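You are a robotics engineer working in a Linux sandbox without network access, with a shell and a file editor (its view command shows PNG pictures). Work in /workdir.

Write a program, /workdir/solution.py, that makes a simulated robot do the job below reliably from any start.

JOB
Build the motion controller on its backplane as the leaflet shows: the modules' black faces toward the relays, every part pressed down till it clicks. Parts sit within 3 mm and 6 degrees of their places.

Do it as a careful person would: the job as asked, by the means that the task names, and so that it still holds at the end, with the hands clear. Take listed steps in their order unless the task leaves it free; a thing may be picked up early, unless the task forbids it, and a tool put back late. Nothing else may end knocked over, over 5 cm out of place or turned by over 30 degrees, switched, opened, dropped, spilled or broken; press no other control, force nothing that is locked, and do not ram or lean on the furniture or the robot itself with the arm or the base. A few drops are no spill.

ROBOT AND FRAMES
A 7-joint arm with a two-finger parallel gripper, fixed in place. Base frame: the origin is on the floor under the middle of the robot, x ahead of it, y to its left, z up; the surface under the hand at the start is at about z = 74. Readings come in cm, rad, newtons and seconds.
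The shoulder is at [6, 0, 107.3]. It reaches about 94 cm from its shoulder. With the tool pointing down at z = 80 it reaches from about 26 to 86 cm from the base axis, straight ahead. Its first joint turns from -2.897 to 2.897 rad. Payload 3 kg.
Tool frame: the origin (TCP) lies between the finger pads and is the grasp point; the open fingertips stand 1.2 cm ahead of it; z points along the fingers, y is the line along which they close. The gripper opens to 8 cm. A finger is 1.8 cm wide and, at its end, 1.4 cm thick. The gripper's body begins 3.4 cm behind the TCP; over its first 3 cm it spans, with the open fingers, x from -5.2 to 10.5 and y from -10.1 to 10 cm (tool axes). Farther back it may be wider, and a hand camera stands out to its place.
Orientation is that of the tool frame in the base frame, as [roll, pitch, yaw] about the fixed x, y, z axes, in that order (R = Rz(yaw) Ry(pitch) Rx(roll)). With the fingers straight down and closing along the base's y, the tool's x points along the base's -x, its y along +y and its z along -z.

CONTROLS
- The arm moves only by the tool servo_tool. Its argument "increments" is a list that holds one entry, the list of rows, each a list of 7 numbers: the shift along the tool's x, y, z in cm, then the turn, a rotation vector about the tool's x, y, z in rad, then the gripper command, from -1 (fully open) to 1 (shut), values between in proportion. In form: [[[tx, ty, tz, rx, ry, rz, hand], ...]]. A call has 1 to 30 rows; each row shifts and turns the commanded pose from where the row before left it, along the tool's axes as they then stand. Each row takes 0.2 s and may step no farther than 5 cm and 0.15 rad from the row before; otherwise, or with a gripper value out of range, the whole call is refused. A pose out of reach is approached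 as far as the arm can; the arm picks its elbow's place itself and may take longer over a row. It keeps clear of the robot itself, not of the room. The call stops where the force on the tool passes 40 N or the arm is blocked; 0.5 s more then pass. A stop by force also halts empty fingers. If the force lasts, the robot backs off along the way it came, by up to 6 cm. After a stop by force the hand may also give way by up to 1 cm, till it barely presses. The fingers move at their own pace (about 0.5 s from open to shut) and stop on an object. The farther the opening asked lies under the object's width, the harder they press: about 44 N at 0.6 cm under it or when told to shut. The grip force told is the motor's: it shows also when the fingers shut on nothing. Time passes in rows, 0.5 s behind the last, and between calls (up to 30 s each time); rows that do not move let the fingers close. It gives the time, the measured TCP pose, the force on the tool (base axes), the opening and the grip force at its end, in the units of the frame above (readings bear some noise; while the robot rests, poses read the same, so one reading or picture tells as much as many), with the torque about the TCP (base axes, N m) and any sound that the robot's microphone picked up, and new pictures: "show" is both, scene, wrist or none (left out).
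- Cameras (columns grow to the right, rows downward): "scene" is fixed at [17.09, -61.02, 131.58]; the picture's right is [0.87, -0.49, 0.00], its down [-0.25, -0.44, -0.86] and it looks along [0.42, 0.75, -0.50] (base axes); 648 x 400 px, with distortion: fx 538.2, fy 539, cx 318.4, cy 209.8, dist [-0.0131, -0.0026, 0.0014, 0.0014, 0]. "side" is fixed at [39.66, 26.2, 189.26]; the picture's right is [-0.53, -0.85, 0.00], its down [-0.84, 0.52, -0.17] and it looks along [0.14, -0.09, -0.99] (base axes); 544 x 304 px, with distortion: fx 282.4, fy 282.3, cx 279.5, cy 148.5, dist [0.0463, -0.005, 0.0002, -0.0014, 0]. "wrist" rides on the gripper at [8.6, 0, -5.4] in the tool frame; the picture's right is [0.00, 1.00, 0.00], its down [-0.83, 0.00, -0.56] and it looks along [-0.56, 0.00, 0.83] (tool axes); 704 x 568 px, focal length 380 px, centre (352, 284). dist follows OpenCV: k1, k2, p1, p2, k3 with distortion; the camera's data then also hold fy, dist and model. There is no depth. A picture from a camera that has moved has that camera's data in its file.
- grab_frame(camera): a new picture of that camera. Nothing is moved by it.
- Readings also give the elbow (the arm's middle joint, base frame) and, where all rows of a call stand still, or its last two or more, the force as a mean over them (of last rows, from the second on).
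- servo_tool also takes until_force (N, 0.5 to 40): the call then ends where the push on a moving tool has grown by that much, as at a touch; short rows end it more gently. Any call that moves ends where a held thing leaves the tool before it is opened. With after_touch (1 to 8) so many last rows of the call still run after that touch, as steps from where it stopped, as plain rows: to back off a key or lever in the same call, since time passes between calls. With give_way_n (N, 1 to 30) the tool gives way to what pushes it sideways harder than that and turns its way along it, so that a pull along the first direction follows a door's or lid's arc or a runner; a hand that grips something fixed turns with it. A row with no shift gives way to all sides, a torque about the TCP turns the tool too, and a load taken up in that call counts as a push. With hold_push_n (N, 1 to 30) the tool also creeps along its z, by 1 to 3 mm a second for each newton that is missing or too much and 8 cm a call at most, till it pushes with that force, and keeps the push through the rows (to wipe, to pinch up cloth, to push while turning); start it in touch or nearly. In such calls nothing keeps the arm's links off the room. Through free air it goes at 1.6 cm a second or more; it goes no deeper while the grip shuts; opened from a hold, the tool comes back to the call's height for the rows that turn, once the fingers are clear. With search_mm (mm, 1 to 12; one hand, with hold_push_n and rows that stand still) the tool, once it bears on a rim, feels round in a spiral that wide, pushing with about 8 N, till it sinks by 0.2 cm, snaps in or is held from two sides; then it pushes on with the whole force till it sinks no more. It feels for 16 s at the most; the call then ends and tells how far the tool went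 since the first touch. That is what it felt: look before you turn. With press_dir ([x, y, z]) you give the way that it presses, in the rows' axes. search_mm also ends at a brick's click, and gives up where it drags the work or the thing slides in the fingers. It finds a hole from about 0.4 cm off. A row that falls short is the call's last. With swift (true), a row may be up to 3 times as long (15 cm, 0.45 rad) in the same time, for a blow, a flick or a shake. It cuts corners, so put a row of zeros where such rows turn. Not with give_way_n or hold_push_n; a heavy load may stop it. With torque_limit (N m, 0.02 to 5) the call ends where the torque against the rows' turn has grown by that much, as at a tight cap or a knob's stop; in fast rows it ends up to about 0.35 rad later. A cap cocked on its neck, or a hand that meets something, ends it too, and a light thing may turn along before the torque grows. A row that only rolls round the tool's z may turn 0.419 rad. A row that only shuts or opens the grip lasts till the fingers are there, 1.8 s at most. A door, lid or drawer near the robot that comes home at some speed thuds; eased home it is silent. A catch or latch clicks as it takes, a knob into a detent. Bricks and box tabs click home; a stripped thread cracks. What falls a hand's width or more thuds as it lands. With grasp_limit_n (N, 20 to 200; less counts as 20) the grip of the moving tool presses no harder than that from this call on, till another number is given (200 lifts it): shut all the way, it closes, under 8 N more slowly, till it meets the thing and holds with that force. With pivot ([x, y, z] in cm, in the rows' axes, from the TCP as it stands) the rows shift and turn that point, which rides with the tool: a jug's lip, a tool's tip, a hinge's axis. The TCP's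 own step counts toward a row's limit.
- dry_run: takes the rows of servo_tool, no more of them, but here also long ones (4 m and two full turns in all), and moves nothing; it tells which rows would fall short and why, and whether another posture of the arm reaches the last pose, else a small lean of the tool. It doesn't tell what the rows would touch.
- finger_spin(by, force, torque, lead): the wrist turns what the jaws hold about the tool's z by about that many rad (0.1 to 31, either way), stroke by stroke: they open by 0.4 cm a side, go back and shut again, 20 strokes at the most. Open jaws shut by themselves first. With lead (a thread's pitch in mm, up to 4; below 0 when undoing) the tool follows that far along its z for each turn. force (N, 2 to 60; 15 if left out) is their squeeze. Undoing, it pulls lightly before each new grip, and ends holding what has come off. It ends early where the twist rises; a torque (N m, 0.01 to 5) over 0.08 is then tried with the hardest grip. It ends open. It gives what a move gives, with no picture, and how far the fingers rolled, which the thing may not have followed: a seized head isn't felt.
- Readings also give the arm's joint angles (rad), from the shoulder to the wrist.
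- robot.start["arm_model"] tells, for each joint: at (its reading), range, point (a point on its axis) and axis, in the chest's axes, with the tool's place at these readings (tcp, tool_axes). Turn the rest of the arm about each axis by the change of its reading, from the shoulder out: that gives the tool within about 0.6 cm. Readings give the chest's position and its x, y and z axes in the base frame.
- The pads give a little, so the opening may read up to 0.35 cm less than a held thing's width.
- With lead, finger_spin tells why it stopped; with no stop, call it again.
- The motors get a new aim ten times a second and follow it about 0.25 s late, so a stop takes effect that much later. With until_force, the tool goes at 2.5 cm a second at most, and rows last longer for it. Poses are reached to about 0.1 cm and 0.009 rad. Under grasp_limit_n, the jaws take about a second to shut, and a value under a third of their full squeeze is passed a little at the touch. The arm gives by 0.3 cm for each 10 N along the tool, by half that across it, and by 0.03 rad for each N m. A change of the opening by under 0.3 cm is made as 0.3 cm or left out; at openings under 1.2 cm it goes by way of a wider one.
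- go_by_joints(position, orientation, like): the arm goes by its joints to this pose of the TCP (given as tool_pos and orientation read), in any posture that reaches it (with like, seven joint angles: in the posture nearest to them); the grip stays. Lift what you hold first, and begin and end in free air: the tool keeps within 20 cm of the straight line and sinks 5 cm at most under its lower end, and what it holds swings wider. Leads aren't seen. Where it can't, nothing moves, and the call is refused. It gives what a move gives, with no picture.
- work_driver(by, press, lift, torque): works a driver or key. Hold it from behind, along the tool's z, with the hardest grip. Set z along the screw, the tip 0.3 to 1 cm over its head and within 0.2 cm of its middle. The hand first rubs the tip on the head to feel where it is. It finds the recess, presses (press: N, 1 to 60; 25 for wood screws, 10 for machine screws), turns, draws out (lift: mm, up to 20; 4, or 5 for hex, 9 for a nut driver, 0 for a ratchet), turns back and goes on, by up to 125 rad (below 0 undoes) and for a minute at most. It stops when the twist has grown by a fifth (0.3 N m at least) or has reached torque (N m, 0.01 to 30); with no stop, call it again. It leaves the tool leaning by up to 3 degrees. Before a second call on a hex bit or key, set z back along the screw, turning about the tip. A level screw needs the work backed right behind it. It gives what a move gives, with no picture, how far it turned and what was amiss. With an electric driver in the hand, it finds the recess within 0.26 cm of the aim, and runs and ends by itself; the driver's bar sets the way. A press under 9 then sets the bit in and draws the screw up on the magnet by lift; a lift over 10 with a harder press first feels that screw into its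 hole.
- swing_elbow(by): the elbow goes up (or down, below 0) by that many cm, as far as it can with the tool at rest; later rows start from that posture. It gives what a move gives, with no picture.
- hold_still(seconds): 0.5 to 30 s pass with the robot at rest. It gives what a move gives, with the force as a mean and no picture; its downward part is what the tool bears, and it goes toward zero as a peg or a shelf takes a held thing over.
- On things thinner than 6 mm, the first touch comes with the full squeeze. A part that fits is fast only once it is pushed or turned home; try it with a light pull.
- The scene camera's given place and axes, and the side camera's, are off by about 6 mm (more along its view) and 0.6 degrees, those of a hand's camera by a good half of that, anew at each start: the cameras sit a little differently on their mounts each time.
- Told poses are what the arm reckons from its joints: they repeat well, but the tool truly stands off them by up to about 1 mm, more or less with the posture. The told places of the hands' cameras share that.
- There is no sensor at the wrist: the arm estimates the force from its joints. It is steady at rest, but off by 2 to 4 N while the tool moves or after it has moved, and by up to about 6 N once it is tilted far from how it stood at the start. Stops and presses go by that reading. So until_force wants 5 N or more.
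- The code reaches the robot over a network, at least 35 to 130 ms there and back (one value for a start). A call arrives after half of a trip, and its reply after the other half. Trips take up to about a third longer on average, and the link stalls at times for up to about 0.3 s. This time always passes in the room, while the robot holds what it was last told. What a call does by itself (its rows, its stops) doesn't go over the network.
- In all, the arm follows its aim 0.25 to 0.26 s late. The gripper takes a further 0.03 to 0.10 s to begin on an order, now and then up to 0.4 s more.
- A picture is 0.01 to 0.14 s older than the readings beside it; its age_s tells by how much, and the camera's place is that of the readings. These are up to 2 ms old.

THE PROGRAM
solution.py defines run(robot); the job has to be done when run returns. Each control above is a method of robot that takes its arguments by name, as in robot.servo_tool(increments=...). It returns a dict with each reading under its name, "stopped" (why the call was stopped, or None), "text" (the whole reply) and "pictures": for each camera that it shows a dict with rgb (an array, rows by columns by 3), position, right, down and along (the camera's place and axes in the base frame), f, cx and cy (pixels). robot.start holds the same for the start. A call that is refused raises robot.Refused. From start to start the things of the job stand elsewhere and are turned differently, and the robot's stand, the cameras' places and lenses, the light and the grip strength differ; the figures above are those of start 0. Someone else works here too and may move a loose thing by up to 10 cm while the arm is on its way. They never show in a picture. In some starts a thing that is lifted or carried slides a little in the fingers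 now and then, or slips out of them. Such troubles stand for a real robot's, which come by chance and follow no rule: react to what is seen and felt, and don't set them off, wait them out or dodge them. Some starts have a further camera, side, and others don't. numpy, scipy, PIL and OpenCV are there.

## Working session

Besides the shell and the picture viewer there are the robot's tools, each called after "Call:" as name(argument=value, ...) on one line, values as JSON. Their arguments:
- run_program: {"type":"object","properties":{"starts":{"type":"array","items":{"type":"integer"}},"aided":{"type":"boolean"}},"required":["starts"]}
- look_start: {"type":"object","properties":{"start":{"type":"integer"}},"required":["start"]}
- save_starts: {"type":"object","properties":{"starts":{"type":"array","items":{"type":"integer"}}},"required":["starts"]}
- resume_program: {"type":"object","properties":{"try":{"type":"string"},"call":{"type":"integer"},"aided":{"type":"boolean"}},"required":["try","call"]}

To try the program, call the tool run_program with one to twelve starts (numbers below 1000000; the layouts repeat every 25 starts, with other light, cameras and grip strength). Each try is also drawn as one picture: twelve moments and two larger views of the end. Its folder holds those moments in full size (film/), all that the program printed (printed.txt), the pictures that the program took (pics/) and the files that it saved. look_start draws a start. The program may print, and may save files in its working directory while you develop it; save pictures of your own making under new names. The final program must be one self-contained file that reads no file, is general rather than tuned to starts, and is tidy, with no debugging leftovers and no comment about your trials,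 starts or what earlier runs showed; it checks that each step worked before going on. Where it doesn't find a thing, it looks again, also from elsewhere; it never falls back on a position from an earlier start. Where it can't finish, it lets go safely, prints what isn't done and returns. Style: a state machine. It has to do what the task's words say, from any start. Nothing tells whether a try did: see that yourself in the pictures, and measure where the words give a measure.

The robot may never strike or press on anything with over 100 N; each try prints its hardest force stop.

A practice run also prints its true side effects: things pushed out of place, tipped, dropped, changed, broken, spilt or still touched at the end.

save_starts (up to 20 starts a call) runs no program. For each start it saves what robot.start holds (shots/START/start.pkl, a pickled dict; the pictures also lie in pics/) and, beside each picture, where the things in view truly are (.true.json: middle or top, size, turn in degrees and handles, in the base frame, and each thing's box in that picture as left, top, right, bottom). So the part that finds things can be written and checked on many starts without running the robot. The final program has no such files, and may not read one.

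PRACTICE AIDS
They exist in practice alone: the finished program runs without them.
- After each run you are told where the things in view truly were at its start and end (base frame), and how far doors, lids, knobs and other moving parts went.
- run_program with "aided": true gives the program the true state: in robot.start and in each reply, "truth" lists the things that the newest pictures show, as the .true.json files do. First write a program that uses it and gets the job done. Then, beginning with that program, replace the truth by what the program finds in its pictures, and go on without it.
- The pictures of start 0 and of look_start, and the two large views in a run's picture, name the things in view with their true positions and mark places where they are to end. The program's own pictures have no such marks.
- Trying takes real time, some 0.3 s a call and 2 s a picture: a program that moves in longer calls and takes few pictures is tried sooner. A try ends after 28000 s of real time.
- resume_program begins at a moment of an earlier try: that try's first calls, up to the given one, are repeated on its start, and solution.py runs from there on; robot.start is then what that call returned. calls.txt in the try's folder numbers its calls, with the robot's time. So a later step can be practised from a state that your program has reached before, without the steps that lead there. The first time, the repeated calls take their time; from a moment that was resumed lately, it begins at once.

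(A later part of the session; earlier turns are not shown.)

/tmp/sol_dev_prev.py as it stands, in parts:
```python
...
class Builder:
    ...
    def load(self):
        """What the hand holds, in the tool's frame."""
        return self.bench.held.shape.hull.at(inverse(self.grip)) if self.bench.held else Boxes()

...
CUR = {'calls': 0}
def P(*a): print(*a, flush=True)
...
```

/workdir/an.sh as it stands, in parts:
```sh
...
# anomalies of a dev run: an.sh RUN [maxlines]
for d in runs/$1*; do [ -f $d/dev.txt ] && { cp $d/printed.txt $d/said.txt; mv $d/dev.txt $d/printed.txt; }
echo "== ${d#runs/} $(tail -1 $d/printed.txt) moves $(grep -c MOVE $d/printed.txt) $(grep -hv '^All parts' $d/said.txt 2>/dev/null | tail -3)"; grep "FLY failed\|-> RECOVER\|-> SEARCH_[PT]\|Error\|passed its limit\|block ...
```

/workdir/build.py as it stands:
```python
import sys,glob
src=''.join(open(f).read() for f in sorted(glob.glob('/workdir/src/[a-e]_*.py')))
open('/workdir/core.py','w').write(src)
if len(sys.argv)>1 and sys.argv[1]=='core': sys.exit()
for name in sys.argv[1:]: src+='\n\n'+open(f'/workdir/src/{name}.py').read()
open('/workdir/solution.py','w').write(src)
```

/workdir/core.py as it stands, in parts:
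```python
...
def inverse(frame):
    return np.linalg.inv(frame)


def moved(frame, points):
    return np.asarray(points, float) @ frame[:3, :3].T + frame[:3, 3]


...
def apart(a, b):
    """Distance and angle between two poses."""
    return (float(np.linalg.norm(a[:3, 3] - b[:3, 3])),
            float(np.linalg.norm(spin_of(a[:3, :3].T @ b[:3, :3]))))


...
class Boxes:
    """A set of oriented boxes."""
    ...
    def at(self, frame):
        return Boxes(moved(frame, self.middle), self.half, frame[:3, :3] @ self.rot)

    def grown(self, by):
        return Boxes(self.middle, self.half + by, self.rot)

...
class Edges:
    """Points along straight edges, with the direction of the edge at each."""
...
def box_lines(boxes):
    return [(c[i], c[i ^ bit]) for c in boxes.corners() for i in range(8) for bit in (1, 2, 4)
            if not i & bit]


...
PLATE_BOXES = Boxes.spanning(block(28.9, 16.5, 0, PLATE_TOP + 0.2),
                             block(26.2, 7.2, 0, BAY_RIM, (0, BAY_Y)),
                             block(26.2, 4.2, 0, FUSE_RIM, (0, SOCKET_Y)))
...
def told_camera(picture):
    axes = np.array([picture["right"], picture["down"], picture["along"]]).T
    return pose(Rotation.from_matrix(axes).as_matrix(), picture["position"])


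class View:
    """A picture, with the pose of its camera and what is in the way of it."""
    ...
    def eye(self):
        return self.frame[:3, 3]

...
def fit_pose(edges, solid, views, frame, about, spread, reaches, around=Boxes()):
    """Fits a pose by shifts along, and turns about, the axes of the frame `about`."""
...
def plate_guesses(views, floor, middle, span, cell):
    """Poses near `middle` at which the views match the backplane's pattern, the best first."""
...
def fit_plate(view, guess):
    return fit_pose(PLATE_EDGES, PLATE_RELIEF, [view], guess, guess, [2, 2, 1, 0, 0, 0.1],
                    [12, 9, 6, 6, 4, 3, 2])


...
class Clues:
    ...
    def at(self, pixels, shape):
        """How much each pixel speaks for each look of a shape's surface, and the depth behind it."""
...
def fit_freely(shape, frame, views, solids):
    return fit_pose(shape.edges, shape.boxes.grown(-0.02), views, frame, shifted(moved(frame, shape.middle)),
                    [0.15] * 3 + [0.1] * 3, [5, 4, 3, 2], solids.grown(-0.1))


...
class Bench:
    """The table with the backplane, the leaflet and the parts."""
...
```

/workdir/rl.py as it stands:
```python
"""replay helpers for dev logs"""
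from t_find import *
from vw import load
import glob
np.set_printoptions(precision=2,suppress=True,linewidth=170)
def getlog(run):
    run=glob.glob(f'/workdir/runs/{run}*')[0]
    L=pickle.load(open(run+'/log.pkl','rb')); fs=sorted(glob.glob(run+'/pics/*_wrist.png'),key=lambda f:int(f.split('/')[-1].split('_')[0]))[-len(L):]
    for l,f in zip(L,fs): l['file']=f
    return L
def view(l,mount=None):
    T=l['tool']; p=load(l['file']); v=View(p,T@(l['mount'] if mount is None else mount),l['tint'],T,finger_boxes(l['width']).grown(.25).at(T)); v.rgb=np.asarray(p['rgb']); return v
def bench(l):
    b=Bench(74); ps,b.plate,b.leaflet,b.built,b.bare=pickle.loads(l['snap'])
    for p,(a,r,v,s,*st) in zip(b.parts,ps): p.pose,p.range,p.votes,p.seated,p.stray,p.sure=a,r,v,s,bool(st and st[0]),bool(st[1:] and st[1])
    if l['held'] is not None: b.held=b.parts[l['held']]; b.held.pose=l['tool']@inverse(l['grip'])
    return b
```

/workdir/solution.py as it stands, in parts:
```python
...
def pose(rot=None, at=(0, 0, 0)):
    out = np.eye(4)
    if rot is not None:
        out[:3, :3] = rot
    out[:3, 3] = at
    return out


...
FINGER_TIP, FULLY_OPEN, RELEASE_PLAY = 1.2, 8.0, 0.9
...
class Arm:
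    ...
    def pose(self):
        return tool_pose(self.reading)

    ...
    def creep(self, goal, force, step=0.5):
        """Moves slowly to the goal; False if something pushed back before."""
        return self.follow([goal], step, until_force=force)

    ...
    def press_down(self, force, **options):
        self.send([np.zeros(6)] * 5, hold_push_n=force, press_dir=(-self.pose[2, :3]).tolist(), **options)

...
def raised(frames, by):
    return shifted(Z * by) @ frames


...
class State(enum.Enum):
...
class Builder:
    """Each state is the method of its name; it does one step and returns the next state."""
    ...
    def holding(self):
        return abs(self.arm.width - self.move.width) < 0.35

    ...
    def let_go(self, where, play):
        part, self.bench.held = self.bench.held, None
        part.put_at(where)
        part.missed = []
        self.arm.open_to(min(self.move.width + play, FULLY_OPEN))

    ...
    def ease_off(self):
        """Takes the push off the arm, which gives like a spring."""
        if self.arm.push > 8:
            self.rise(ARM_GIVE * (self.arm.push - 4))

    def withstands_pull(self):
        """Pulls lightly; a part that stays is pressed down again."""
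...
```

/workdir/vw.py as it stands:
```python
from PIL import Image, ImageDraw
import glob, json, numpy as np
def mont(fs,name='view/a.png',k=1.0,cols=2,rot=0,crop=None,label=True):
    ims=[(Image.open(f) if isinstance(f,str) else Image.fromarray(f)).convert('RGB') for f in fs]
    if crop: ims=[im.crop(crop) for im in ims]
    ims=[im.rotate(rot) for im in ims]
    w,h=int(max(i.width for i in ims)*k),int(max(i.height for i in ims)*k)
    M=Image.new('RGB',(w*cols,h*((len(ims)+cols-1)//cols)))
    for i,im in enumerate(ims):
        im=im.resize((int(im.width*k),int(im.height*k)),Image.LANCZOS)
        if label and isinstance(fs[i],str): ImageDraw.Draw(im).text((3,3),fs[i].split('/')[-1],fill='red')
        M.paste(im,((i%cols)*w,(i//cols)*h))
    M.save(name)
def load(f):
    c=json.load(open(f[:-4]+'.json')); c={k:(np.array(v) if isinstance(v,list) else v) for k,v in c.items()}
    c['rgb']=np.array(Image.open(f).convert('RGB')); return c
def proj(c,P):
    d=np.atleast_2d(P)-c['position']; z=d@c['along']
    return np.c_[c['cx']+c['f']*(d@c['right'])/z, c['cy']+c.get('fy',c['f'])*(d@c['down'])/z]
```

View /workdir/view/a.png

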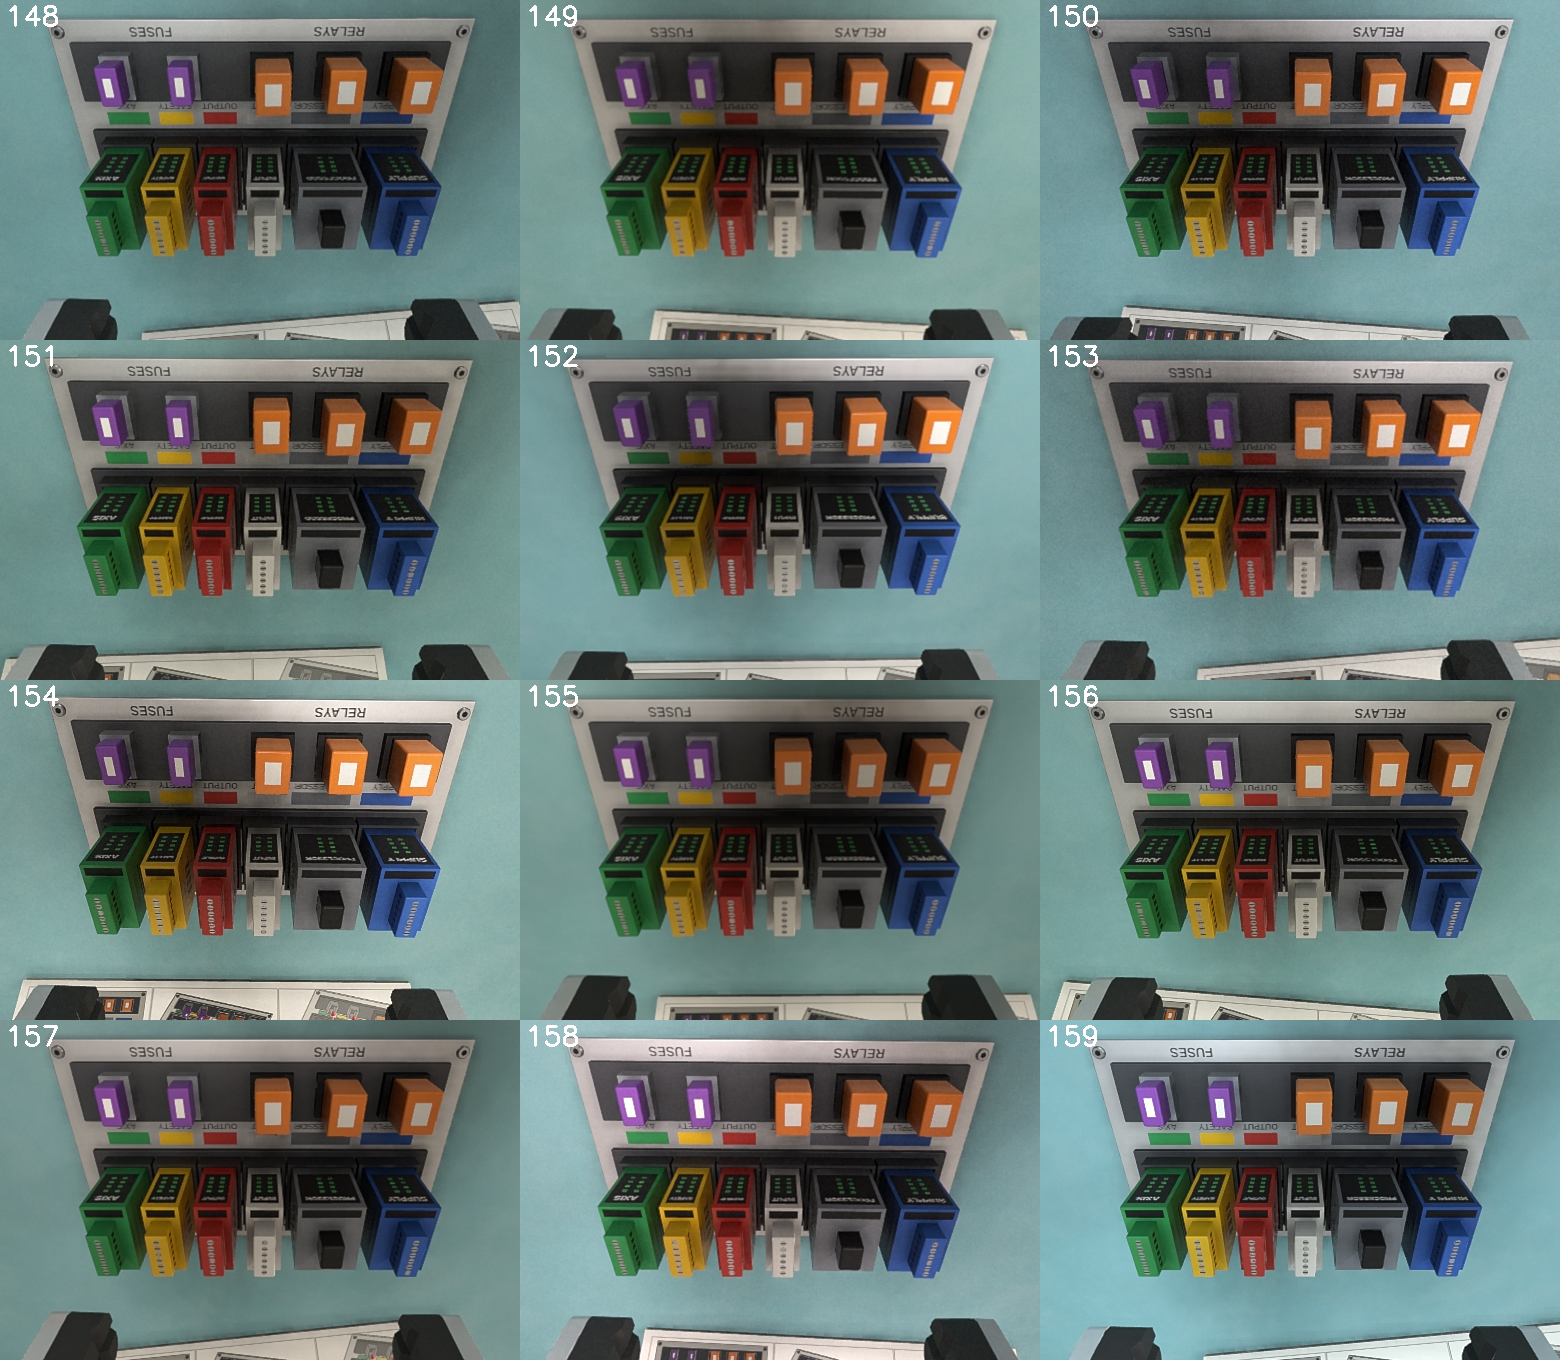

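```bash
cd /workdir && python3 build.py core && ls runs/029_start148/pics | head -8 && cat runs/029_start148/pics/$(ls runs/029_start148/pics | grep json | sed -n 5p) && cat > /tmp/f.py <<'EOF'
from rl import *
import re
from multiprocessing import Pool
cv2.setNumThreads(1)
def run(d):
    fs=sorted(glob.glob(d+'/pics/*_wrist.png'),key=lambda f:int(f.split('/')[-1].split('_')[0]))
    vs=[]
    for f in fs[-4:]:
        p=load(f); v=View(p,told_camera(p),vs[0].tint if vs else None); vs.append(v)
    first=load([f for f in fs][-21]) 
    b=Bench(74); steps=b.steps
    # plate in each view from the seated parts' model; both fuses then fitted freely in these views
    g=max((plate_guesses([View(load(f),told_camera(load(f)))],74,np.array([6,0,107.])+15*X,80,1.0)[0] for f in fs[:2]),key=lambda x:x[0])[1]
    v0=View(load(fs[1]),told_camera(load(fs[1]))); g=plate_guesses([v0],74,g[:3,3],9,.4)[0][1]; plate,sh=fit_plate(v0,g)
    solids=sum((s.boxes.at(t) for s,t in steps),PLATE_BOXES)
    E=Edges(box_lines(sum((s.boxes.at(t) for s,t in steps[:-2]),Boxes())),.4)
    for v in vs:
        f,s=fit_pose(E,solids.grown(-.02),[v],plate,plate,[.5]*3+[.03]*3,[12,8,5,3,2],Boxes())
        v.frame=plate@inverse(f)@v.frame
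    out=[]
    for k in (-2,-1):
        shape,t=steps[k]; others=sum((s.boxes.at(plate@u) for j,(s,u) in enumerate(steps) if j!=len(steps)+k),PLATE_BOXES.at(plate))
        f,s=fit_freely(shape,plate@t,vs,others); e=inverse(plate@t)@f
        out.append('off %s cm, %.1f deg, edges %.2f'%(moved(e,shape.middle)-shape.middle,np.degrees(apart(e,np.eye(4))[1]),s))
    return d[-3:],round(sh,2),out
if __name__=='__main__':
    with Pool(2) as P:
        for r in P.map(run,sorted(glob.glob('runs/029*'))): print(r)
EOF
export OMP_NUM_THREADS=1 OPENBLAS_NUM_THREADS=1; ./py /tmp/f.py
```

```text
000_scene.json
000_scene.png
000_side.json
000_side.png
000_wrist.json
000_wrist.png
002_wrist.json
002_wrist.png
{"position": [50.47, 2.92, 106.97], "right": [-0.065, 0.9978, 0.0032], "down": [0.8299, 0.0522, 0.5554], "along": [0.5541, 0.0388, -0.8316], "f": 380.4, "cx": 352.0, "cy": 284.0, "age_s": 0.098}('148', 0.99, ['off [ 0.04 -0.06  0.01] cm, 1.9 deg, edges 0.85', 'off [ 0.07 -0.01 -0.01] cm, 2.9 deg, edges 0.87'])
('149', 0.98, ['off [ 0.18  0.02 -0.17] cm, 2.1 deg, edges 0.76', 'off [ 0.16  0.1  -0.03] cm, 9.0 deg, edges 0.62'])
('150', 1.0, ['off [ 0.06  0.07 -0.19] cm, 4.0 deg, edges 0.68', 'off [-0.01 -0.11  0.25] cm, 1.5 deg, edges 0.60'])
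('151', 1.0, ['off [-0.    0.07  0.09] cm, 2.8 deg, edges 0.70', 'off [ 0.07  0.01 -0.03] cm, 2.3 deg, edges 0.64'])
('152', 0.98, ['off [-0.01  0.05  0.03] cm, 3.7 deg, edges 0.85', 'off [ 0.07  0.05 -0.02] cm, 3.5 deg, edges 0.81'])
('153', 1.0, ['off [ 0.03  0.03 -0.02] cm, 2.3 deg, edges 0.86', 'off [ 0.05  0.04 -0.  ] cm, 2.7 deg, edges 0.82'])
('154', 1.0, ['off [-0.04  0.03  0.01] cm, 2.6 deg, edges 0.77', 'off [-0.06  0.   -0.03] cm, 1.4 deg, edges 0.73'])
('155', 0.98, ['off [-0.01 -0.02  0.02] cm, 1.7 deg, edges 0.76', 'off [-0.04  0.07 -0.02] cm, 2.4 deg, edges 0.63'])
('156', 1.0, ['off [0.04 0.01 0.03] cm, 4.3 deg, edges 0.91', 'off [0.02 0.02 0.  ] cm, 2.0 deg, edges 0.88'])
('157', 1.0, ['off [ 0.03 -0.06  0.02] cm, 2.5 deg, edges 0.86', 'off [ 0.07 -0.    0.  ] cm, 2.9 deg, edges 0.85'])
('158', 1.0, ['off [ 0.03 -0.    0.02] cm, 2.1 deg, edges 0.86', 'off [-0.   -0.02  0.03] cm, 5.9 deg, edges 0.85'])
('159', 1.0, ['off [ 0.04 -0.01 -0.02] cm, 2.4 deg, edges 0.71', 'off [0.06 0.03 0.  ] cm, 6.2 deg, edges 0.68'])
```

```bash
cd /workdir && cat > /tmp/m2.py <<'EOF'
from vw import *
import cv2
seats={'149':[55.7,-2.8,76.4],'158':[50.7,-32.8,76.4],'159':[50.7,-27.8,76.4],'150':[55.7,7.2,76.4]}
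rows=[]
for s,P in seats.items():
    fs=sorted(glob.glob(f'/workdir/runs/029_start{s}/pics/*_wrist.png'),key=lambda f:int(f.split('/')[-1].split('_')[0]))
    r=[]
    for f in fs[-5:]:
        c=load(f); Q=np.array(P)+[0,2.3,0]; u,v=proj(c,Q)[0]; h=int(5.0*c['f']/((Q-c['position'])@c['along']))
        im=cv2.getRectSubPix(c['rgb'][:,:,::-1].copy(),(2*h,2*h),(float(u),float(v))); im=cv2.resize(im,(330,330),interpolation=cv2.INTER_CUBIC)
        im=(255*(im/255.)**.7).astype(np.uint8); cv2.putText(im,s,(5,22),0,.7,(255,255,255),2); r.append(im)
    rows.append(np.hstack(r))
cv2.imwrite('/workdir/view/a.png',np.vstack(rows))
EOF
./py /tmp/m2.py
```

```text
(no output)
```

View /workdir/view/a.png

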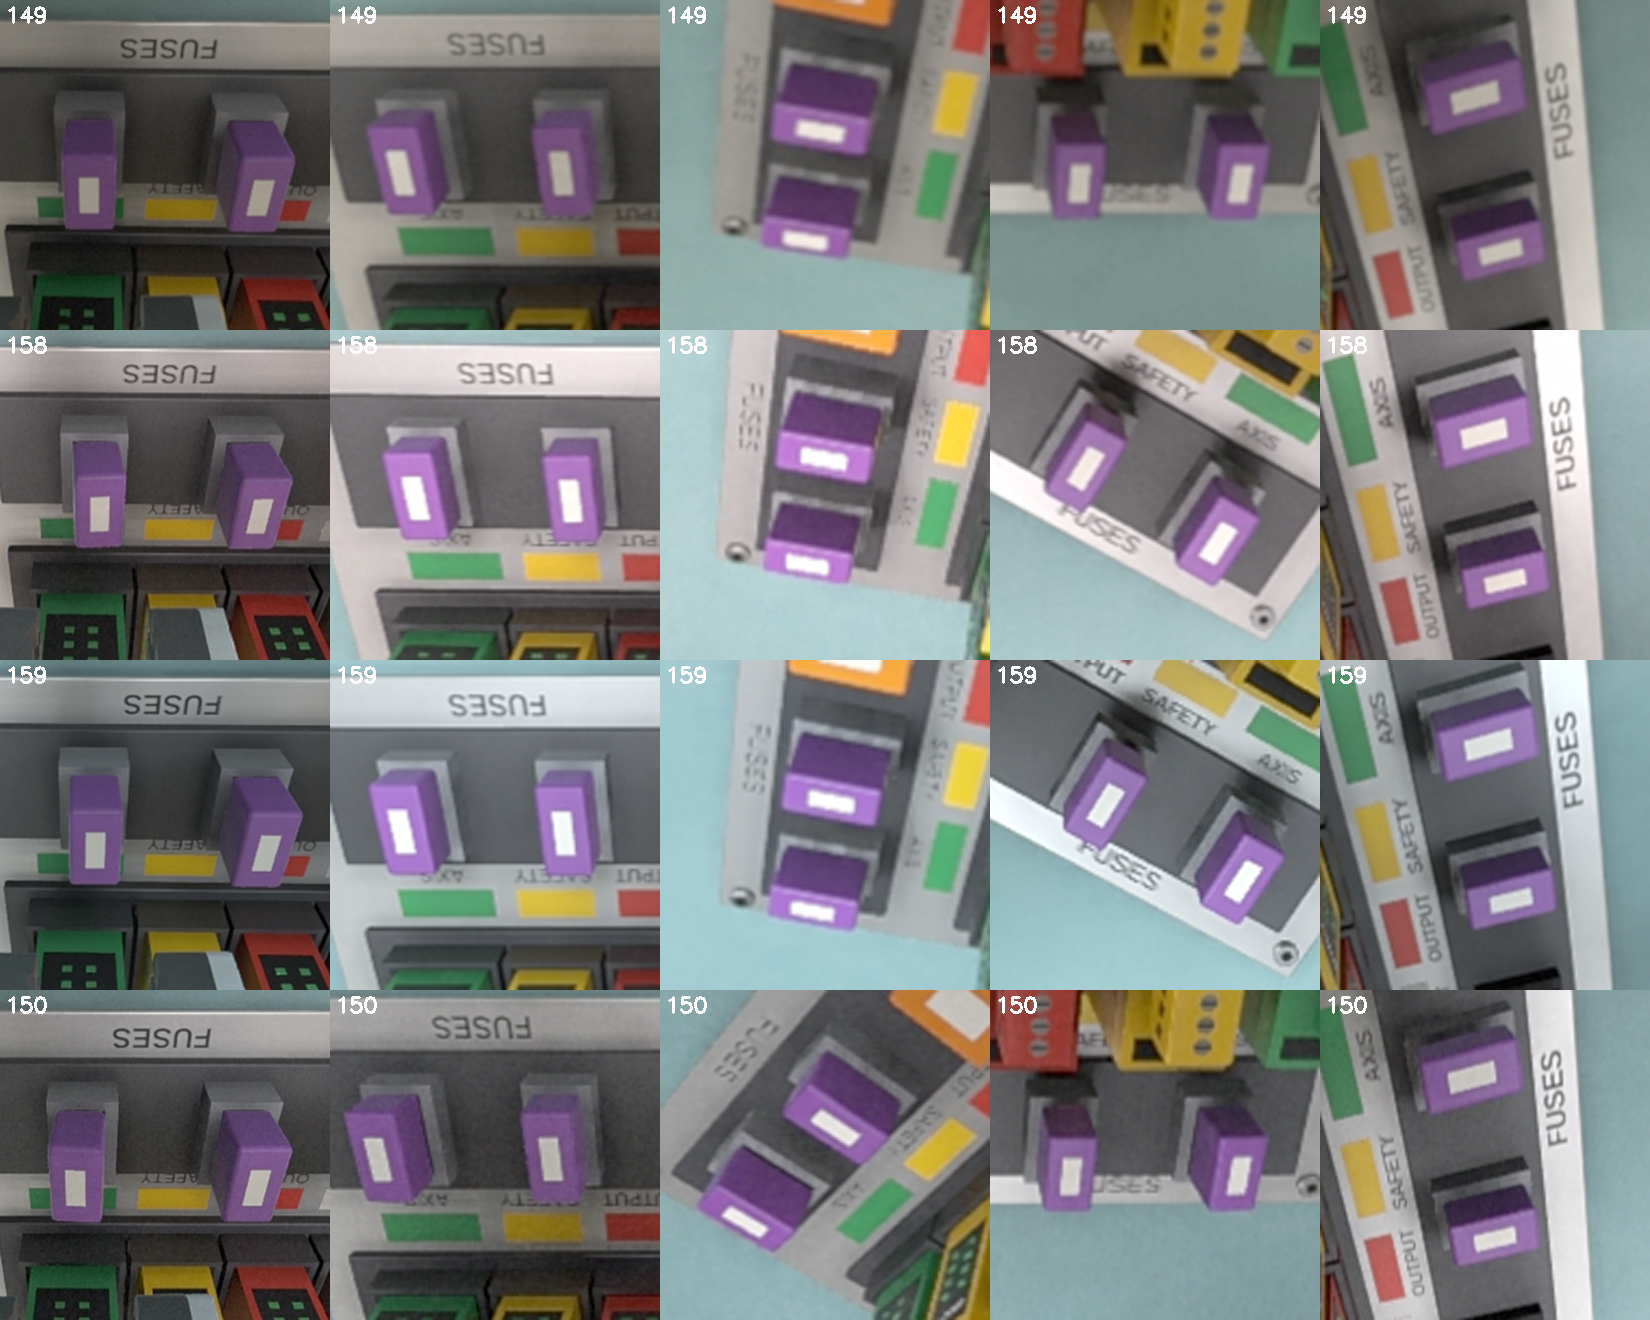

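```bash
cd /workdir && grep -n "^def calibrate" -A32 src/c_vision.py; grep -n "^def fit_pose" -A28 src/c_vision.py; grep -n "^def fit_edges" -A45 src/c_vision.py; cat > /tmp/t.py <<'EOF'
from rl import *
import collections
R=collections.defaultdict(list)
for d in sorted(glob.glob('runs/021*')+glob.glob('runs/027*')):
    L=getlog(d.split('/')[-1]); b=bench(L[-1]); T={}
    for l in L[-4:]:
        for t in l['truth'] or []: T[tuple(np.round(t['centre']))]=t
    for t in T.values():
        m=moved(inverse(b.plate),np.array(t['centre'])); R[(t['name'],round(m[0]))].append(t.get('tilt',0))
print(t)
for k,v in sorted(R.items()): print(k,len(v),sorted(v)[-4:])
EOF
./py /tmp/t.py
```

```text
208:def calibrate(views, plate, mount):
209-    """Fits the backplane's pose and the camera's place on the hand, taking in the nearer views last."""
210-    views = sorted(views, key=lambda view: -np.linalg.norm(view.eye - plate[:3, 3]))
211-    share = 0.0
212-    for count in (*range(min(5, len(views)), len(views) + 1, 2), len(views)):
213-        def poses_of(change):
214-            return [inverse(view.tool @ mount @ nudged(change[6:])) @ plate @ nudged(change[:6])
215-                    for view in views[:count]]
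216-
217-        change, share = fit_edges(PLATE_EDGES, PLATE_RELIEF, views[:count], poses_of,
218-                                  [1, 1, 1, 1e-6, 1e-6, 0.05] + [0.2] * 3 + [0.007] * 3, [12, 8, 5, 3, 2])
219-        plate, mount = plate @ nudged(change[:6]), mount @ nudged(change[6:])
220-    return plate, mount, share
221-
222-
223-def find_leaflet(views, plate):
224-    """The pose of the leaflet behind the backplane: paper above its foot, table before it."""
225-    across, up = np.linspace(-20.5, 20.5, 15), spin(X * -LEAFLET_LEAN) @ Z
226-    paper = np.array([x * X + h * up for x in across for h in (0.6, 2.0, 5.0)])
227-    table = np.vstack([patch(across, [-0.7, -2.0], 0), patch([-24, -22.2, 22.2, 24], [0.5, 1.5, 2.5], 0)])
228-    best, merit = np.array([0.0, 22.0, 0.0]), 0.0
229-    for scale, count in ((1.5, 9), (0.5, 4)):
230-        steps = np.arange(-count, count + 1) * scale
231-        trials = best + patch(steps, steps, steps * 1.5 * DEG)
232-        frames = plate @ np.array([pose(spin(Z * yaw), [x, y, 0]) for x, y, yaw in trials])
233-        scores, counts = 0.0, 1.0
234-        for points, sign in ((paper, -1), (table, 1)):
235-            points = points @ frames[:, :3, :3].transpose(0, 2, 1) + frames[:, None, :3, 3]
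236-            for view in views:
237-                labels = view.labels_at(view.project(points))
238-                scores += sign * (2 * (labels == TABLE).sum(1) - (labels != UNSEEN).sum(1))
239-                counts += (labels != UNSEEN).sum(1)
240-        scores = scores / (counts + 30)
160:def fit_pose(edges, solid, views, frame, about, spread, reaches, around=Boxes()):
161-    """Fits a pose by shifts along, and turns about, the axes of the frame `about`."""
162-    cameras = [inverse(view.frame) @ about for view in views]
163-    rest = inverse(about) @ frame
164-    change, share = fit_edges(edges, solid, views, lambda c: [camera @ nudged(c) @ rest for camera in cameras],
165-                              np.maximum(spread, 1e-6), reaches, around)
166-    return about @ nudged(change) @ rest, share
167-
168-
169-# ---------------------------------------------------------------------------- finding the fixtures
170-
171-def plate_pattern(x, y):
172-    """What the backplane and the table round it look like from above, as weights per label."""
173-    plate = (np.abs(x) < 14.2) & (np.abs(y) < 8.0)
174-    rim = ~plate & (np.abs(x) < 17.5) & (np.abs(y) < 11.3)
175-    rails = (np.abs(x) < 13) & ((np.abs(y - BAY_Y) < 3.5) | (np.abs(y - SOCKET_Y) < 2.0))
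176-    contacts = np.any([(np.abs(x - at) < width / 2 - 0.5) & (np.abs(y - BAY_Y) < 1.8)
177-                       for *_, width, at in BAYS], axis=0)
178-    return {(TABLE,): 1.5 * rim - plate, (BLACK,): 1.0 * (rails & ~contacts) - rim,
179-            (GREY, WHITE): 0.7 * plate - 0.5 * rails - 0.5 * rim,
180-            (YELLOW, ORANGE): 4.0 * contacts - 0.5 * (plate & ~contacts)}
181-
182-
183-def plate_guesses(views, floor, middle, span, cell):
184-    """Poses near `middle` at which the views match the backplane's pattern, the best first."""
185-    steps = np.arange(-span - 21, span + 21, cell)
186-    ground = np.stack([*np.meshgrid(middle[0] + steps, middle[1] + steps, indexing="ij"),
187-                       np.full((len(steps),) * 2, floor + RAIL_TOP)], -1)
188-    seen = np.array([view.labels_at(view.project(ground)) for view in views])
123:def fit_edges(edges, solid, views, poses_of, spread, reaches, around=Boxes()):
124-    """Adjusts numbers till a thing's edges lie on the edges in the pictures.
125-
126-    poses_of(numbers) gives the thing's pose in each view's camera frame, and spread says how
127-    far each number may be off.  Returns the numbers and the share of the edges that was found.
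128-    """
129-    numbers, spread = np.zeros(len(spread)), np.array(spread, float)
130-    share = 0.0
131-    for reach in reaches:
132-        sights, expected, found = [], 0, 0
133-        for index, (view, local) in enumerate(zip(views, poses_of(numbers))):
134-            points = moved(local, edges.points)
135-            shown = (view.inside(view.pixels(points), 6) & ~solid.hide(edges.points, inverse(local)[:3, 3])
136-                     & ~(around + view.fingers).hide(moved(view.frame, points), view.eye))
137-            if shown.any():
138-                goals, normals, ok = view.nearest_edges(points[shown], edges.ways[shown] @ local[:3, :3].T, reach)
139-                sights.append((index, edges.points[shown][ok], goals[ok], normals[ok]))
140-                expected += shown.sum()
141-                found += ok.sum()
142-        if found < 12:
143-            return numbers, 0.0
144-
145-        def misses(trial):
146-            poses = poses_of(trial)
147-            return np.concatenate([((views[i].pixels(moved(poses[i], points)) - goals) * normals).sum(1)
148-                                   for i, points, goals, normals in sights])
149-
150-        miss = misses(numbers)
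151-        slope = np.array([(misses(numbers + step) - miss) / 1e-4 for step in 1e-4 * np.eye(len(spread))])
152-        for width in (reach / 2, reach / 3, reach / 4):
153-            weighted = slope / (1 + (miss / width) ** 2)
154-            step = -np.linalg.solve(weighted @ slope.T + np.diag(spread ** -2), weighted @ miss + numbers / spread ** 2)
155-            numbers, miss = numbers + step, miss + step @ slope
156-        share = float((np.abs(miss) < 1.2).sum() / expected)
157-    return numbers, share
158-
159-
160-def fit_pose(edges, solid, views, frame, about, spread, reaches, around=Boxes()):
161-    """Fits a pose by shifts along, and turns about, the axes of the frame `about`."""
162-    cameras = [inverse(view.frame) @ about for view in views]
163-    rest = inverse(about) @ frame
164-    change, share = fit_edges(edges, solid, views, lambda c: [camera @ nudged(c) @ rest for camera in cameras],
165-                              np.maximum(spread, 1e-6), reaches, around)
166-    return about @ nudged(change) @ rest, share
167-
168-
{'name': 'fuse carrier', 'centre': [48.4, 44.5, 76.4], 'size': [1.4, 2.6, 3.1], 'yaw': -45.0, 'tilt': 0, 'foot_top_z': [74.8, 77.9]}
('axis module', 10) 24 [0, 0, 0, 0]
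('fuse carrier', 5) 14 [1, 1, 2, 4]
('fuse carrier', 10) 10 [1, 1, 1, 3]
('input module', 0) 24 [0, 0, 0, 0]
('memory block', -5) 24 [0, 0, 0, 0]
('output module', 3) 24 [0, 0, 0, 0]
('plug-in relay', -10) 24 [1, 1, 1, 2]
('plug-in relay', -5) 24 [2, 2, 2, 2]
('plug-in relay', -1) 24 [2, 3, 4, 4]
('processor module', -5) 24 [0, 0, 0, 0]
('safety module', 6) 18 [0, 0, 0, 0]
('safety module', 7) 6 [0, 0, 0, 0]
('supply module', -10) 24 [0, 0, 0, 0]
('terminal block', -10) 24 [0, 0, 0, 0]
('terminal block', 0) 24 [0, 0, 0, 0]
('terminal block', 3) 24 [0, 0, 0, 0]
('terminal block', 6) 18 [0, 0, 0, 0]
('terminal block', 7) 6 [0, 0, 0, 0]
('terminal block', 10) 24 [0, 0, 0, 0]
```

```bash
cd /workdir; cat > t_tilt.py <<'EOF'
from rl import *
import collections,re,sys
rows=[]
for d in sorted(sum((glob.glob('runs/%s*'%r) for r in sys.argv[1].split(',')),[])):
    if not glob.glob(d+'/log.pkl'): continue
    L=getlog(d.split('/')[-1]); b=bench(L[-1]); T={}
    for l in L[-4:]:
        for t in l['truth'] or []: T[tuple(np.round(t['centre']))]=t
    txt=open(d+'/printed.txt').read().split('\n')
    for k in range(12,min(b.built,17)):
        seat=b.seat(k); mid=moved(seat,b.steps[k][0].middle)
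        t=[t for t in T.values() if np.linalg.norm(np.array(t['centre'])-mid)<1]
        if not t: continue
        j=max(i for i,s in enumerate(txt) if s.startswith('[%d]'%k) and 'PRESS -> VERIFY' in s)
        i=max(i for i in range(j) if 'MOVE' in txt[i])
        rows.append((t[0]['tilt'],d[5:],k,np.array(t[0]['centre'])-mid,t[0]['yaw'],[s for s in txt[i:j] if 'MOVE' in s or s.startswith('    c')]))
if __name__=='__main__':
    print(collections.Counter(r[0] for r in rows))
    rows.sort(key=lambda r:-r[0]); n=int(sys.argv[2])
    for r in rows[:n]+rows[-3:]:
        print(r[:5])
        for s in r[5]: print('     ',re.sub(r'; the commanded.*|the force on the tool|\(the readings.*','',s.strip())[:190])
EOF
./py t_tilt.py 012,016,021,027 10
```

```text
Traceback (most recent call last):
  File "/workdir/t_tilt.py", line 14, in <module>
    j=max(i for i,s in enumerate(txt) if s.startswith('[%d]'%k) and 'PRESS -> VERIFY' in s)
ValueError: max() iterable argument is empty
```

```bash
cd /workdir && export OMP_NUM_THREADS=1 OPENBLAS_NUM_THREADS=1; ./py t_tilt.py 016,021,027 10
```

```text
Counter({1: 52, 0: 43, 2: 16, 4: 3, 3: 2})
(4, '021_start119', 15, array([0.06, 0.01, 0.09]), -45.0)
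      MOVE fuse carrier SEAT [68.94  6.68 75.51] [0. 0. 1.] tilt 0 roll 0 skew 0 open 3.8 merit 1.53 -> [59.34 26.49 74.76]
      c737 {'until_force': 9} [68.91, 6.55, 77.06] F [0.7, 1.2, -0.4] w 3.82
      c740 {'until_force': 7} [59.36, 26.52, 79.59] F [1.8, 0.0, -0.4] w 1.31
      c743 {'until_force': 7} [59.38, 26.46, 78.86] F [1.5, -0.2, 0.3] w 1.31   stopped in row 6:  changed by as much as was asked
      c744 {'hold_push_n': 30, 'search_mm': 3} [59.39, 26.45, 77.84] F [1.7, -1.0, 0.9] w 1.31 snap [-0.01, 0.02, -0.74] stopped in row 5: it sank and bears again, or is held from two sides
(4, '021_start123', 14, array([ 0.09, -0.08,  0.13]), 91.0)
      MOVE relay SEAT [58.62  7.77 76.07] [0. 0. 1.] tilt 0 roll 0 skew 0 open 4.6 merit 1.46 -> [ 50.71 -27.22  74.92]
      c744 {'until_force': 9} [58.57, 7.65, 77.99] F [0.1, -0.8, 2.1] w 4.54
      c750 {'until_force': 7} [50.73, -27.2, 80.05] F [-0.3, -0.1, 2.0] w 2.11
      c753 {'until_force': 7} [50.72, -27.25, 79.57] F [1.0, -1.5, 4.3] w 2.11   stopped in row 6:  changed by as much as was asked
      c754 {'hold_push_n': 30, 'search_mm': 3} [50.88, -27.41, 79.32] F [-0.1, -2.4, 9.9] w 2.11  [0.1, -0.18, -0.15]
      c755 {'hold_push_n': 30, 'search_mm': 5} [51.0, -27.39, 79.0] F [-1.3, 0.2, 2.1] w 2.11 snap [0.13, 0.03, -0.33] stopped in row 5: it sank and bears again, or is held from two sides
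(4, '027_start142', 14, array([ 0.01, -0.12, -0.03]), -89.0)
      MOVE relay SEAT [48.49 29.02 76.13] [0. 0. 1.] tilt 0 roll 0 skew 0 open 4.6 merit 1.44 -> [55.69  7.82 74.98]
      c659 {'until_force': 9} [48.46, 29.04, 78.08] F [0.6, -2.0, 0.2] w 4.64
      c664 {'until_force': 7} [55.66, 7.85, 80.18] F [0.0, 0.1, -0.6] w 2.11
      c667 {'until_force': 7} [55.66, 7.87, 79.67] F [-0.2, -0.8, 2.4] w 2.11   stopped in row 7:  changed by as much as was asked
      c668 {'hold_push_n': 30, 'search_mm': 3} [55.78, 7.8, 79.05] F [-1.2, -0.4, 1.8] w 2.11 snap [0.13, -0.08, -0.56] stopped in row 5:  passed its limit at 40 N 
(3, '027_start139', 16, array([0.  , 0.1 , 0.07]), -90.0)
      MOVE fuse carrier SEAT [ 63.48 -30.01  75.53] [0. 0. 1.] tilt 0 roll 0 skew 0 open 3.8 merit 1.38 -> [50.7  -7.8  74.78]
      c778 {'until_force': 9} [63.46, -30.3, 77.09] F [-1.3, 2.9, 0.5] w 3.81
      c783 {'until_force': 7} [50.73, -7.83, 79.64] F [-2.6, 0.7, 2.6] w 1.29
      c786 {'until_force': 7} [50.77, -7.8, 78.71] F [-0.8, 1.3, 2.9] w 1.29   stopped in row 8:  changed by as much as was asked
      c787 {'hold_push_n': 30, 'search_mm': 3} [50.76, -7.8, 77.89] F [-1.0, 1.1, 3.6] w 1.29 snap [0.01, -0.02, -0.72] stopped in row 5: it sank and bears again, or is held from two sides
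(3, '027_start143', 14, array([ 0.15, -0.11,  0.1 ]), -90.0)
      MOVE relay SEAT [49.4  46.09 76.  ] [0. 0. 1.] tilt 0 roll 0 skew 0 open 4.6 merit 1.54 -> [60.65 22.91 74.85]
      c705 {'until_force': 9} [49.5, 46.13, 77.97] F [1.1, -0.1, 0.3] w 4.63
      c709 {'until_force': 7} [60.64, 22.87, 80.07] F [1.0, 0.7, 2.1] w 2.11
      c712 {'until_force': 7} [60.59, 22.89, 79.47] F [-0.7, 0.0, 1.0] w 2.11   stopped in row 5:  changed by as much as was asked
      c713 {'hold_push_n': 30, 'search_mm': 3} [60.44, 22.94, 79.3] F [7.6, 0.5, 5.3] w 2.11  [-0.17, -0.03, 0.01]
      c714 {'hold_push_n': 30, 'search_mm': 5} [60.62, 23.07, 79.1] F [-15.8, 0.1, 14.7] w 2.11  [0.22, 0.12, -0.22]
      c715 {'hold_push_n': 30} [60.81, 23.01, 78.71] F [-18.1, -3.4, 28.4] w 2.11 snap
(2, '016_start21', 12, array([-0.11,  0.05,  0.12]), -89.0)
      MOVE relay SEAT [46.52 36.96 76.08] [0. 0. 1.] tilt 0 roll 0 skew 0 open 4.6 merit 1.76 -> [55.71 26.95 74.93]
      c991 {'until_force': 9} [46.52, 37.07, 77.35] F [0.3, -2.3, 2.9] w 4.63
      c996 {'until_force': 7} [55.74, 26.94, 79.56] F [1.8, -2.3, 2.2] w 2.15
      c997 {'until_force': 7} [55.65, 26.96, 79.1] F [-1.3, -2.2, 0.5] w 2.15   stopped in row 4:  changed by as much as was asked
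      c998 {'hold_push_n': 30, 'search_mm': 3} [55.58, 27.0, 78.44] F [1.6, -2.0, -3.4] w 2.15 snap [-0.1, 0.09, -0.44] stopped in row 5: it sank and bears again, or is held from two sides
(2, '016_start21', 13, array([-0.  ,  0.15,  0.02]), 90.0)
      MOVE relay SEAT [52.53 42.95 76.08] [0. 0. 1.] tilt 0 roll 0 skew 0 open 4.6 merit 1.49 -> [55.7  22.35 74.93]
      c1098 {'until_force': 9} [52.32, 43.05, 77.94] F [0.9, -2.9, 1.3] w 4.54
      c1103 {'until_force': 7} [55.76, 22.4, 80.18] F [0.1, -3.2, 1.4] w 2.11
      c1106 {'until_force': 7} [55.72, 22.39, 79.53] F [-0.2, -1.9, 1.4] w 2.11   stopped in row 5:  changed by as much as was asked
      c1107 {'hold_push_n': 30, 'search_mm': 3} [55.72, 22.45, 78.79] F [-0.7, -1.0, 3.0] w 2.11 snap [0.0, 0.13, -0.56] stopped in row 5: it sank and bears again, or is held from two sides
(2, '016_start23', 13, array([-0.03,  0.05,  0.07]), -89.0)
      MOVE relay SEAT [55.57 19.95 76.03] [0. 0. 1.] tilt 0 roll 0 skew 0 open 4.6 merit 1.44 -> [ 50.73 -22.65  74.88]
      c972 {'until_force': 9} [55.61, 20.04, 77.92] F [1.7, 1.9, -0.2] w 4.66
      c977 {'until_force': 7} [50.69, -22.59, 80.15] F [2.0, 0.7, -0.4] w 2.14
      c980 {'until_force': 7} [50.72, -22.68, 79.62] F [3.0, 0.8, 0.9] w 2.14   stopped in row 5:  changed by as much as was asked
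      c981 {'hold_push_n': 30, 'search_mm': 3} [50.6, -22.53, 79.44] F [1.3, 1.1, 0.5] w 2.14  [-0.09, 0.11, 0.02] stopped in row 5: it sank and bears again, or is held from two sides
      c982 {'hold_push_n': 30, 'search_mm': 5} [50.36, -22.53, 79.16] F [-0.2, 1.8, 3.4] w 2.14  [-0.25, 0.01, -0.2] stopped in row 5: it sank and bears again, or is held from two sides
      c983 {'hold_push_n': 30} [50.59, -22.64, 78.76] F [-3.4, 3.1, 27.3] w 2.15 snap
(2, '016_start24', 12, array([-0.03,  0.11,  0.03]), -90.0)
      MOVE relay SEAT [52.53 32.99 76.07] [0. 0. 1.] tilt 0 roll 0 skew 0 open 4.6 merit 1.71 -> [55.73 16.99 74.92]
      c932 {'until_force': 9} [52.48, 33.04, 77.48] F [-0.2, 0.9, 0.3] w 4.64
      c936 {'until_force': 7} [55.76, 17.02, 79.59] F [0.4, 0.2, -0.2] w 2.14
      c939 {'until_force': 7} [55.7, 17.0, 78.89] F [-1.0, 1.5, 3.0] w 2.14   stopped in row 7:  changed by as much as was asked
      c940 {'hold_push_n': 30, 'search_mm': 3} [55.72, 17.11, 78.25] F [0.0, 0.0, 1.1] w 2.14 snap [-0.01, 0.09, -0.55] stopped in row 5: it sank and bears again, or is held from two sides
(2, '016_start24', 13, array([-0.13,  0.01,  0.03]), -89.0)
      MOVE relay SEAT [56.53 38.99 76.07] [0. 0. 1.] tilt 0 roll 0 skew 0 open 4.6 merit 1.45 -> [55.73 12.39 74.92]
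      c982 {'until_force': 9} [56.52, 39.02, 77.91] F [0.9, -0.6, -0.5] w 4.64
      c987 {'until_force': 7} [55.72, 12.42, 80.17] F [1.2, 1.3, -0.5] w 2.12
      c988 {'until_force': 7} [55.72, 12.41, 79.61] F [-1.9, 0.1, 0.1] w 2.12   stopped in row 5:  changed by as much as was asked
      c989 {'hold_push_n': 30, 'search_mm': 3} [55.63, 12.42, 78.87] F [-2.7, -0.2, 1.7] w 2.12 snap [-0.12, -0.02, -0.58] stopped in row 5: it sank and bears again, or is held from two sides
(0, '027_start145', 13, array([0.01, 0.02, 0.05]), -89.0)
      MOVE relay SEAT [50.49 44.98 76.05] [0. 0. 1.] tilt 0 roll 0 skew 0 open 4.6 merit 1.49 -> [55.69 22.38 74.9 ]
      c734 {'until_force': 9} [50.44, 45.11, 77.89] F [2.2, -1.4, -2.5] w 4.65
      c739 {'until_force': 7} [55.66, 22.37, 80.19] F [2.0, -1.4, -2.0] w 2.13
      c742 {'until_force': 7} [55.65, 22.42, 79.41] F [1.3, -0.7, 1.0] w 2.13   stopped in row 8:  changed by as much as was asked
      c743 {'hold_push_n': 30, 'search_mm': 3} [55.73, 22.41, 78.8] F [2.2, -2.2, -2.9] w 2.13 snap [0.06, 0.0, -0.6] stopped in row 5: it sank and bears again, or is held from two sides
(0, '027_start146', 13, array([ 0.  , -0.01, -0.01]), 91.0)
      MOVE relay SEAT [52.48 43.01 76.11] [0. 0. 1.] tilt 0 roll 0 skew 0 open 4.6 merit 1.49 -> [55.7  22.41 74.96]
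      c717 {'until_force': 9} [52.54, 43.1, 78.07] F [0.6, 1.6, 0.2] w 4.64
      c722 {'until_force': 7} [55.69, 22.36, 80.21] F [0.3, -0.2, 0.4] w 2.13
      c725 {'until_force': 7} [55.71, 22.46, 79.63] F [1.4, 0.5, 3.8] w 2.13   stopped in row 7:  changed by as much as was asked
      c726 {'hold_push_n': 30, 'search_mm': 3} [55.68, 22.42, 78.97] F [1.9, 0.7, 0.9] w 2.13 snap [-0.04, -0.03, -0.6] stopped in row 5: it sank and bears again, or is held from two sides
(0, '027_start147', 16, array([-0.03, -0.  ,  0.01]), -45.0)
      MOVE fuse carrier SEAT [47.73 32.2  75.59] [0. 0. 1.] tilt 0 roll 0 skew 0 open 3.8 merit 1.55 -> [48.43 44.5  74.84]
      c800 {'until_force': 9} [47.97, 32.36, 77.39] F [-0.4, -1.7, 2.6] w 3.81
      c805 {'until_force': 7} [48.42, 44.56, 79.81] F [0.0, 0.2, 0.8] w 1.32
      c808 {'until_force': 7} [48.41, 44.49, 78.68] F [2.2, 0.8, -0.6] w 1.32   stopped in row 9:  changed by as much as was asked
      c809 {'hold_push_n': 30, 'search_mm': 3} [48.41, 44.46, 78.07] F [-1.4, -0.8, 3.8] w 1.32 snap [-0.01, -0.04, -0.51] stopped in row 5: it sank and bears again, or is held from two sides
```

```bash
cd /workdir && cat > src/tilt.py <<'EOF'
# experiment: only relays and fuses; ways of pressing are compared
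_survey0, _verify0 = Builder.survey, Builder.verify
def survey(self):
    out = _survey0(self); self.bench.built = 12; return State.CHOOSE if out is State.INSPECT else out
def truth_of(self):
    self.robot.grab_frame(camera='wrist'); m = moved(self.move.target, self.move.part.shape.middle)
    t = [t for t in CUR['truth'] or [] if np.linalg.norm(t['centre'] - m) < 1.5]
    return t and (t[0]['tilt'], ((t[0]['centre'] - m) @ self.bench.plate[:3, :3]).round(2).tolist())
def press(self):
    arm, goal = self.arm, self.move.target @ self.move.hold.tool
    rel = lambda: ((arm.pose[:3, 3] - goal[:3, 3]) @ self.bench.plate[:3, :3]).round(2).tolist()
    k = CUR['n'] = CUR.get('n', int(abs(self.bench.plate[:3, 3].sum()) * 1e3)) + 1
    mode = MODES[k % len(MODES)]
    log = ['before', truth_of(self)]
    arm.creep(raised(goal, -0.1), 7, 0.2); log += ['touch', rel()]
    plans = {'search': ({"search_mm": 3}, {}, {"search_mm": 5}, {}), 'straight': ({}, {}, {"search_mm": 3}, {}, {"search_mm": 5}, {})}
    if mode == 'creep':
        arm.creep(raised(goal, -1.0), 28, 0.15); log += ['creep', rel(), arm.clicks]
    for feel in plans.get(mode, plans['straight']):
        if not arm.clicks and self.holding() and (feel or mode != 'search' or arm.pose[2, 3] < goal[2, 3] + 0.35):
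            arm.press_down(30, **feel); log += [feel.get('search_mm', 0), rel()]
    self.ease_off()
    ok = arm.clicks
    if not arm.clicks and not (self.holding() and self.withstands_pull()):
        P('RES', mode, self.move.part.shape.name[:4], 'FAIL', log); return State.RECOVER
    self.let_go(self.move.target, RELEASE_PLAY)
    P('RES', mode, self.move.part.shape.name[:4], 'click', ok, 'end', truth_of(self), log)
    return State.VERIFY
Builder.survey, Builder.press = survey, press
Builder.inspect = lambda self: State.DONE if self.bench.built == 17 else State.CHOOSE
MODES = ['straight', 'creep']
EOF
python3 build.py dev tilt
```

```text
(no output)
```

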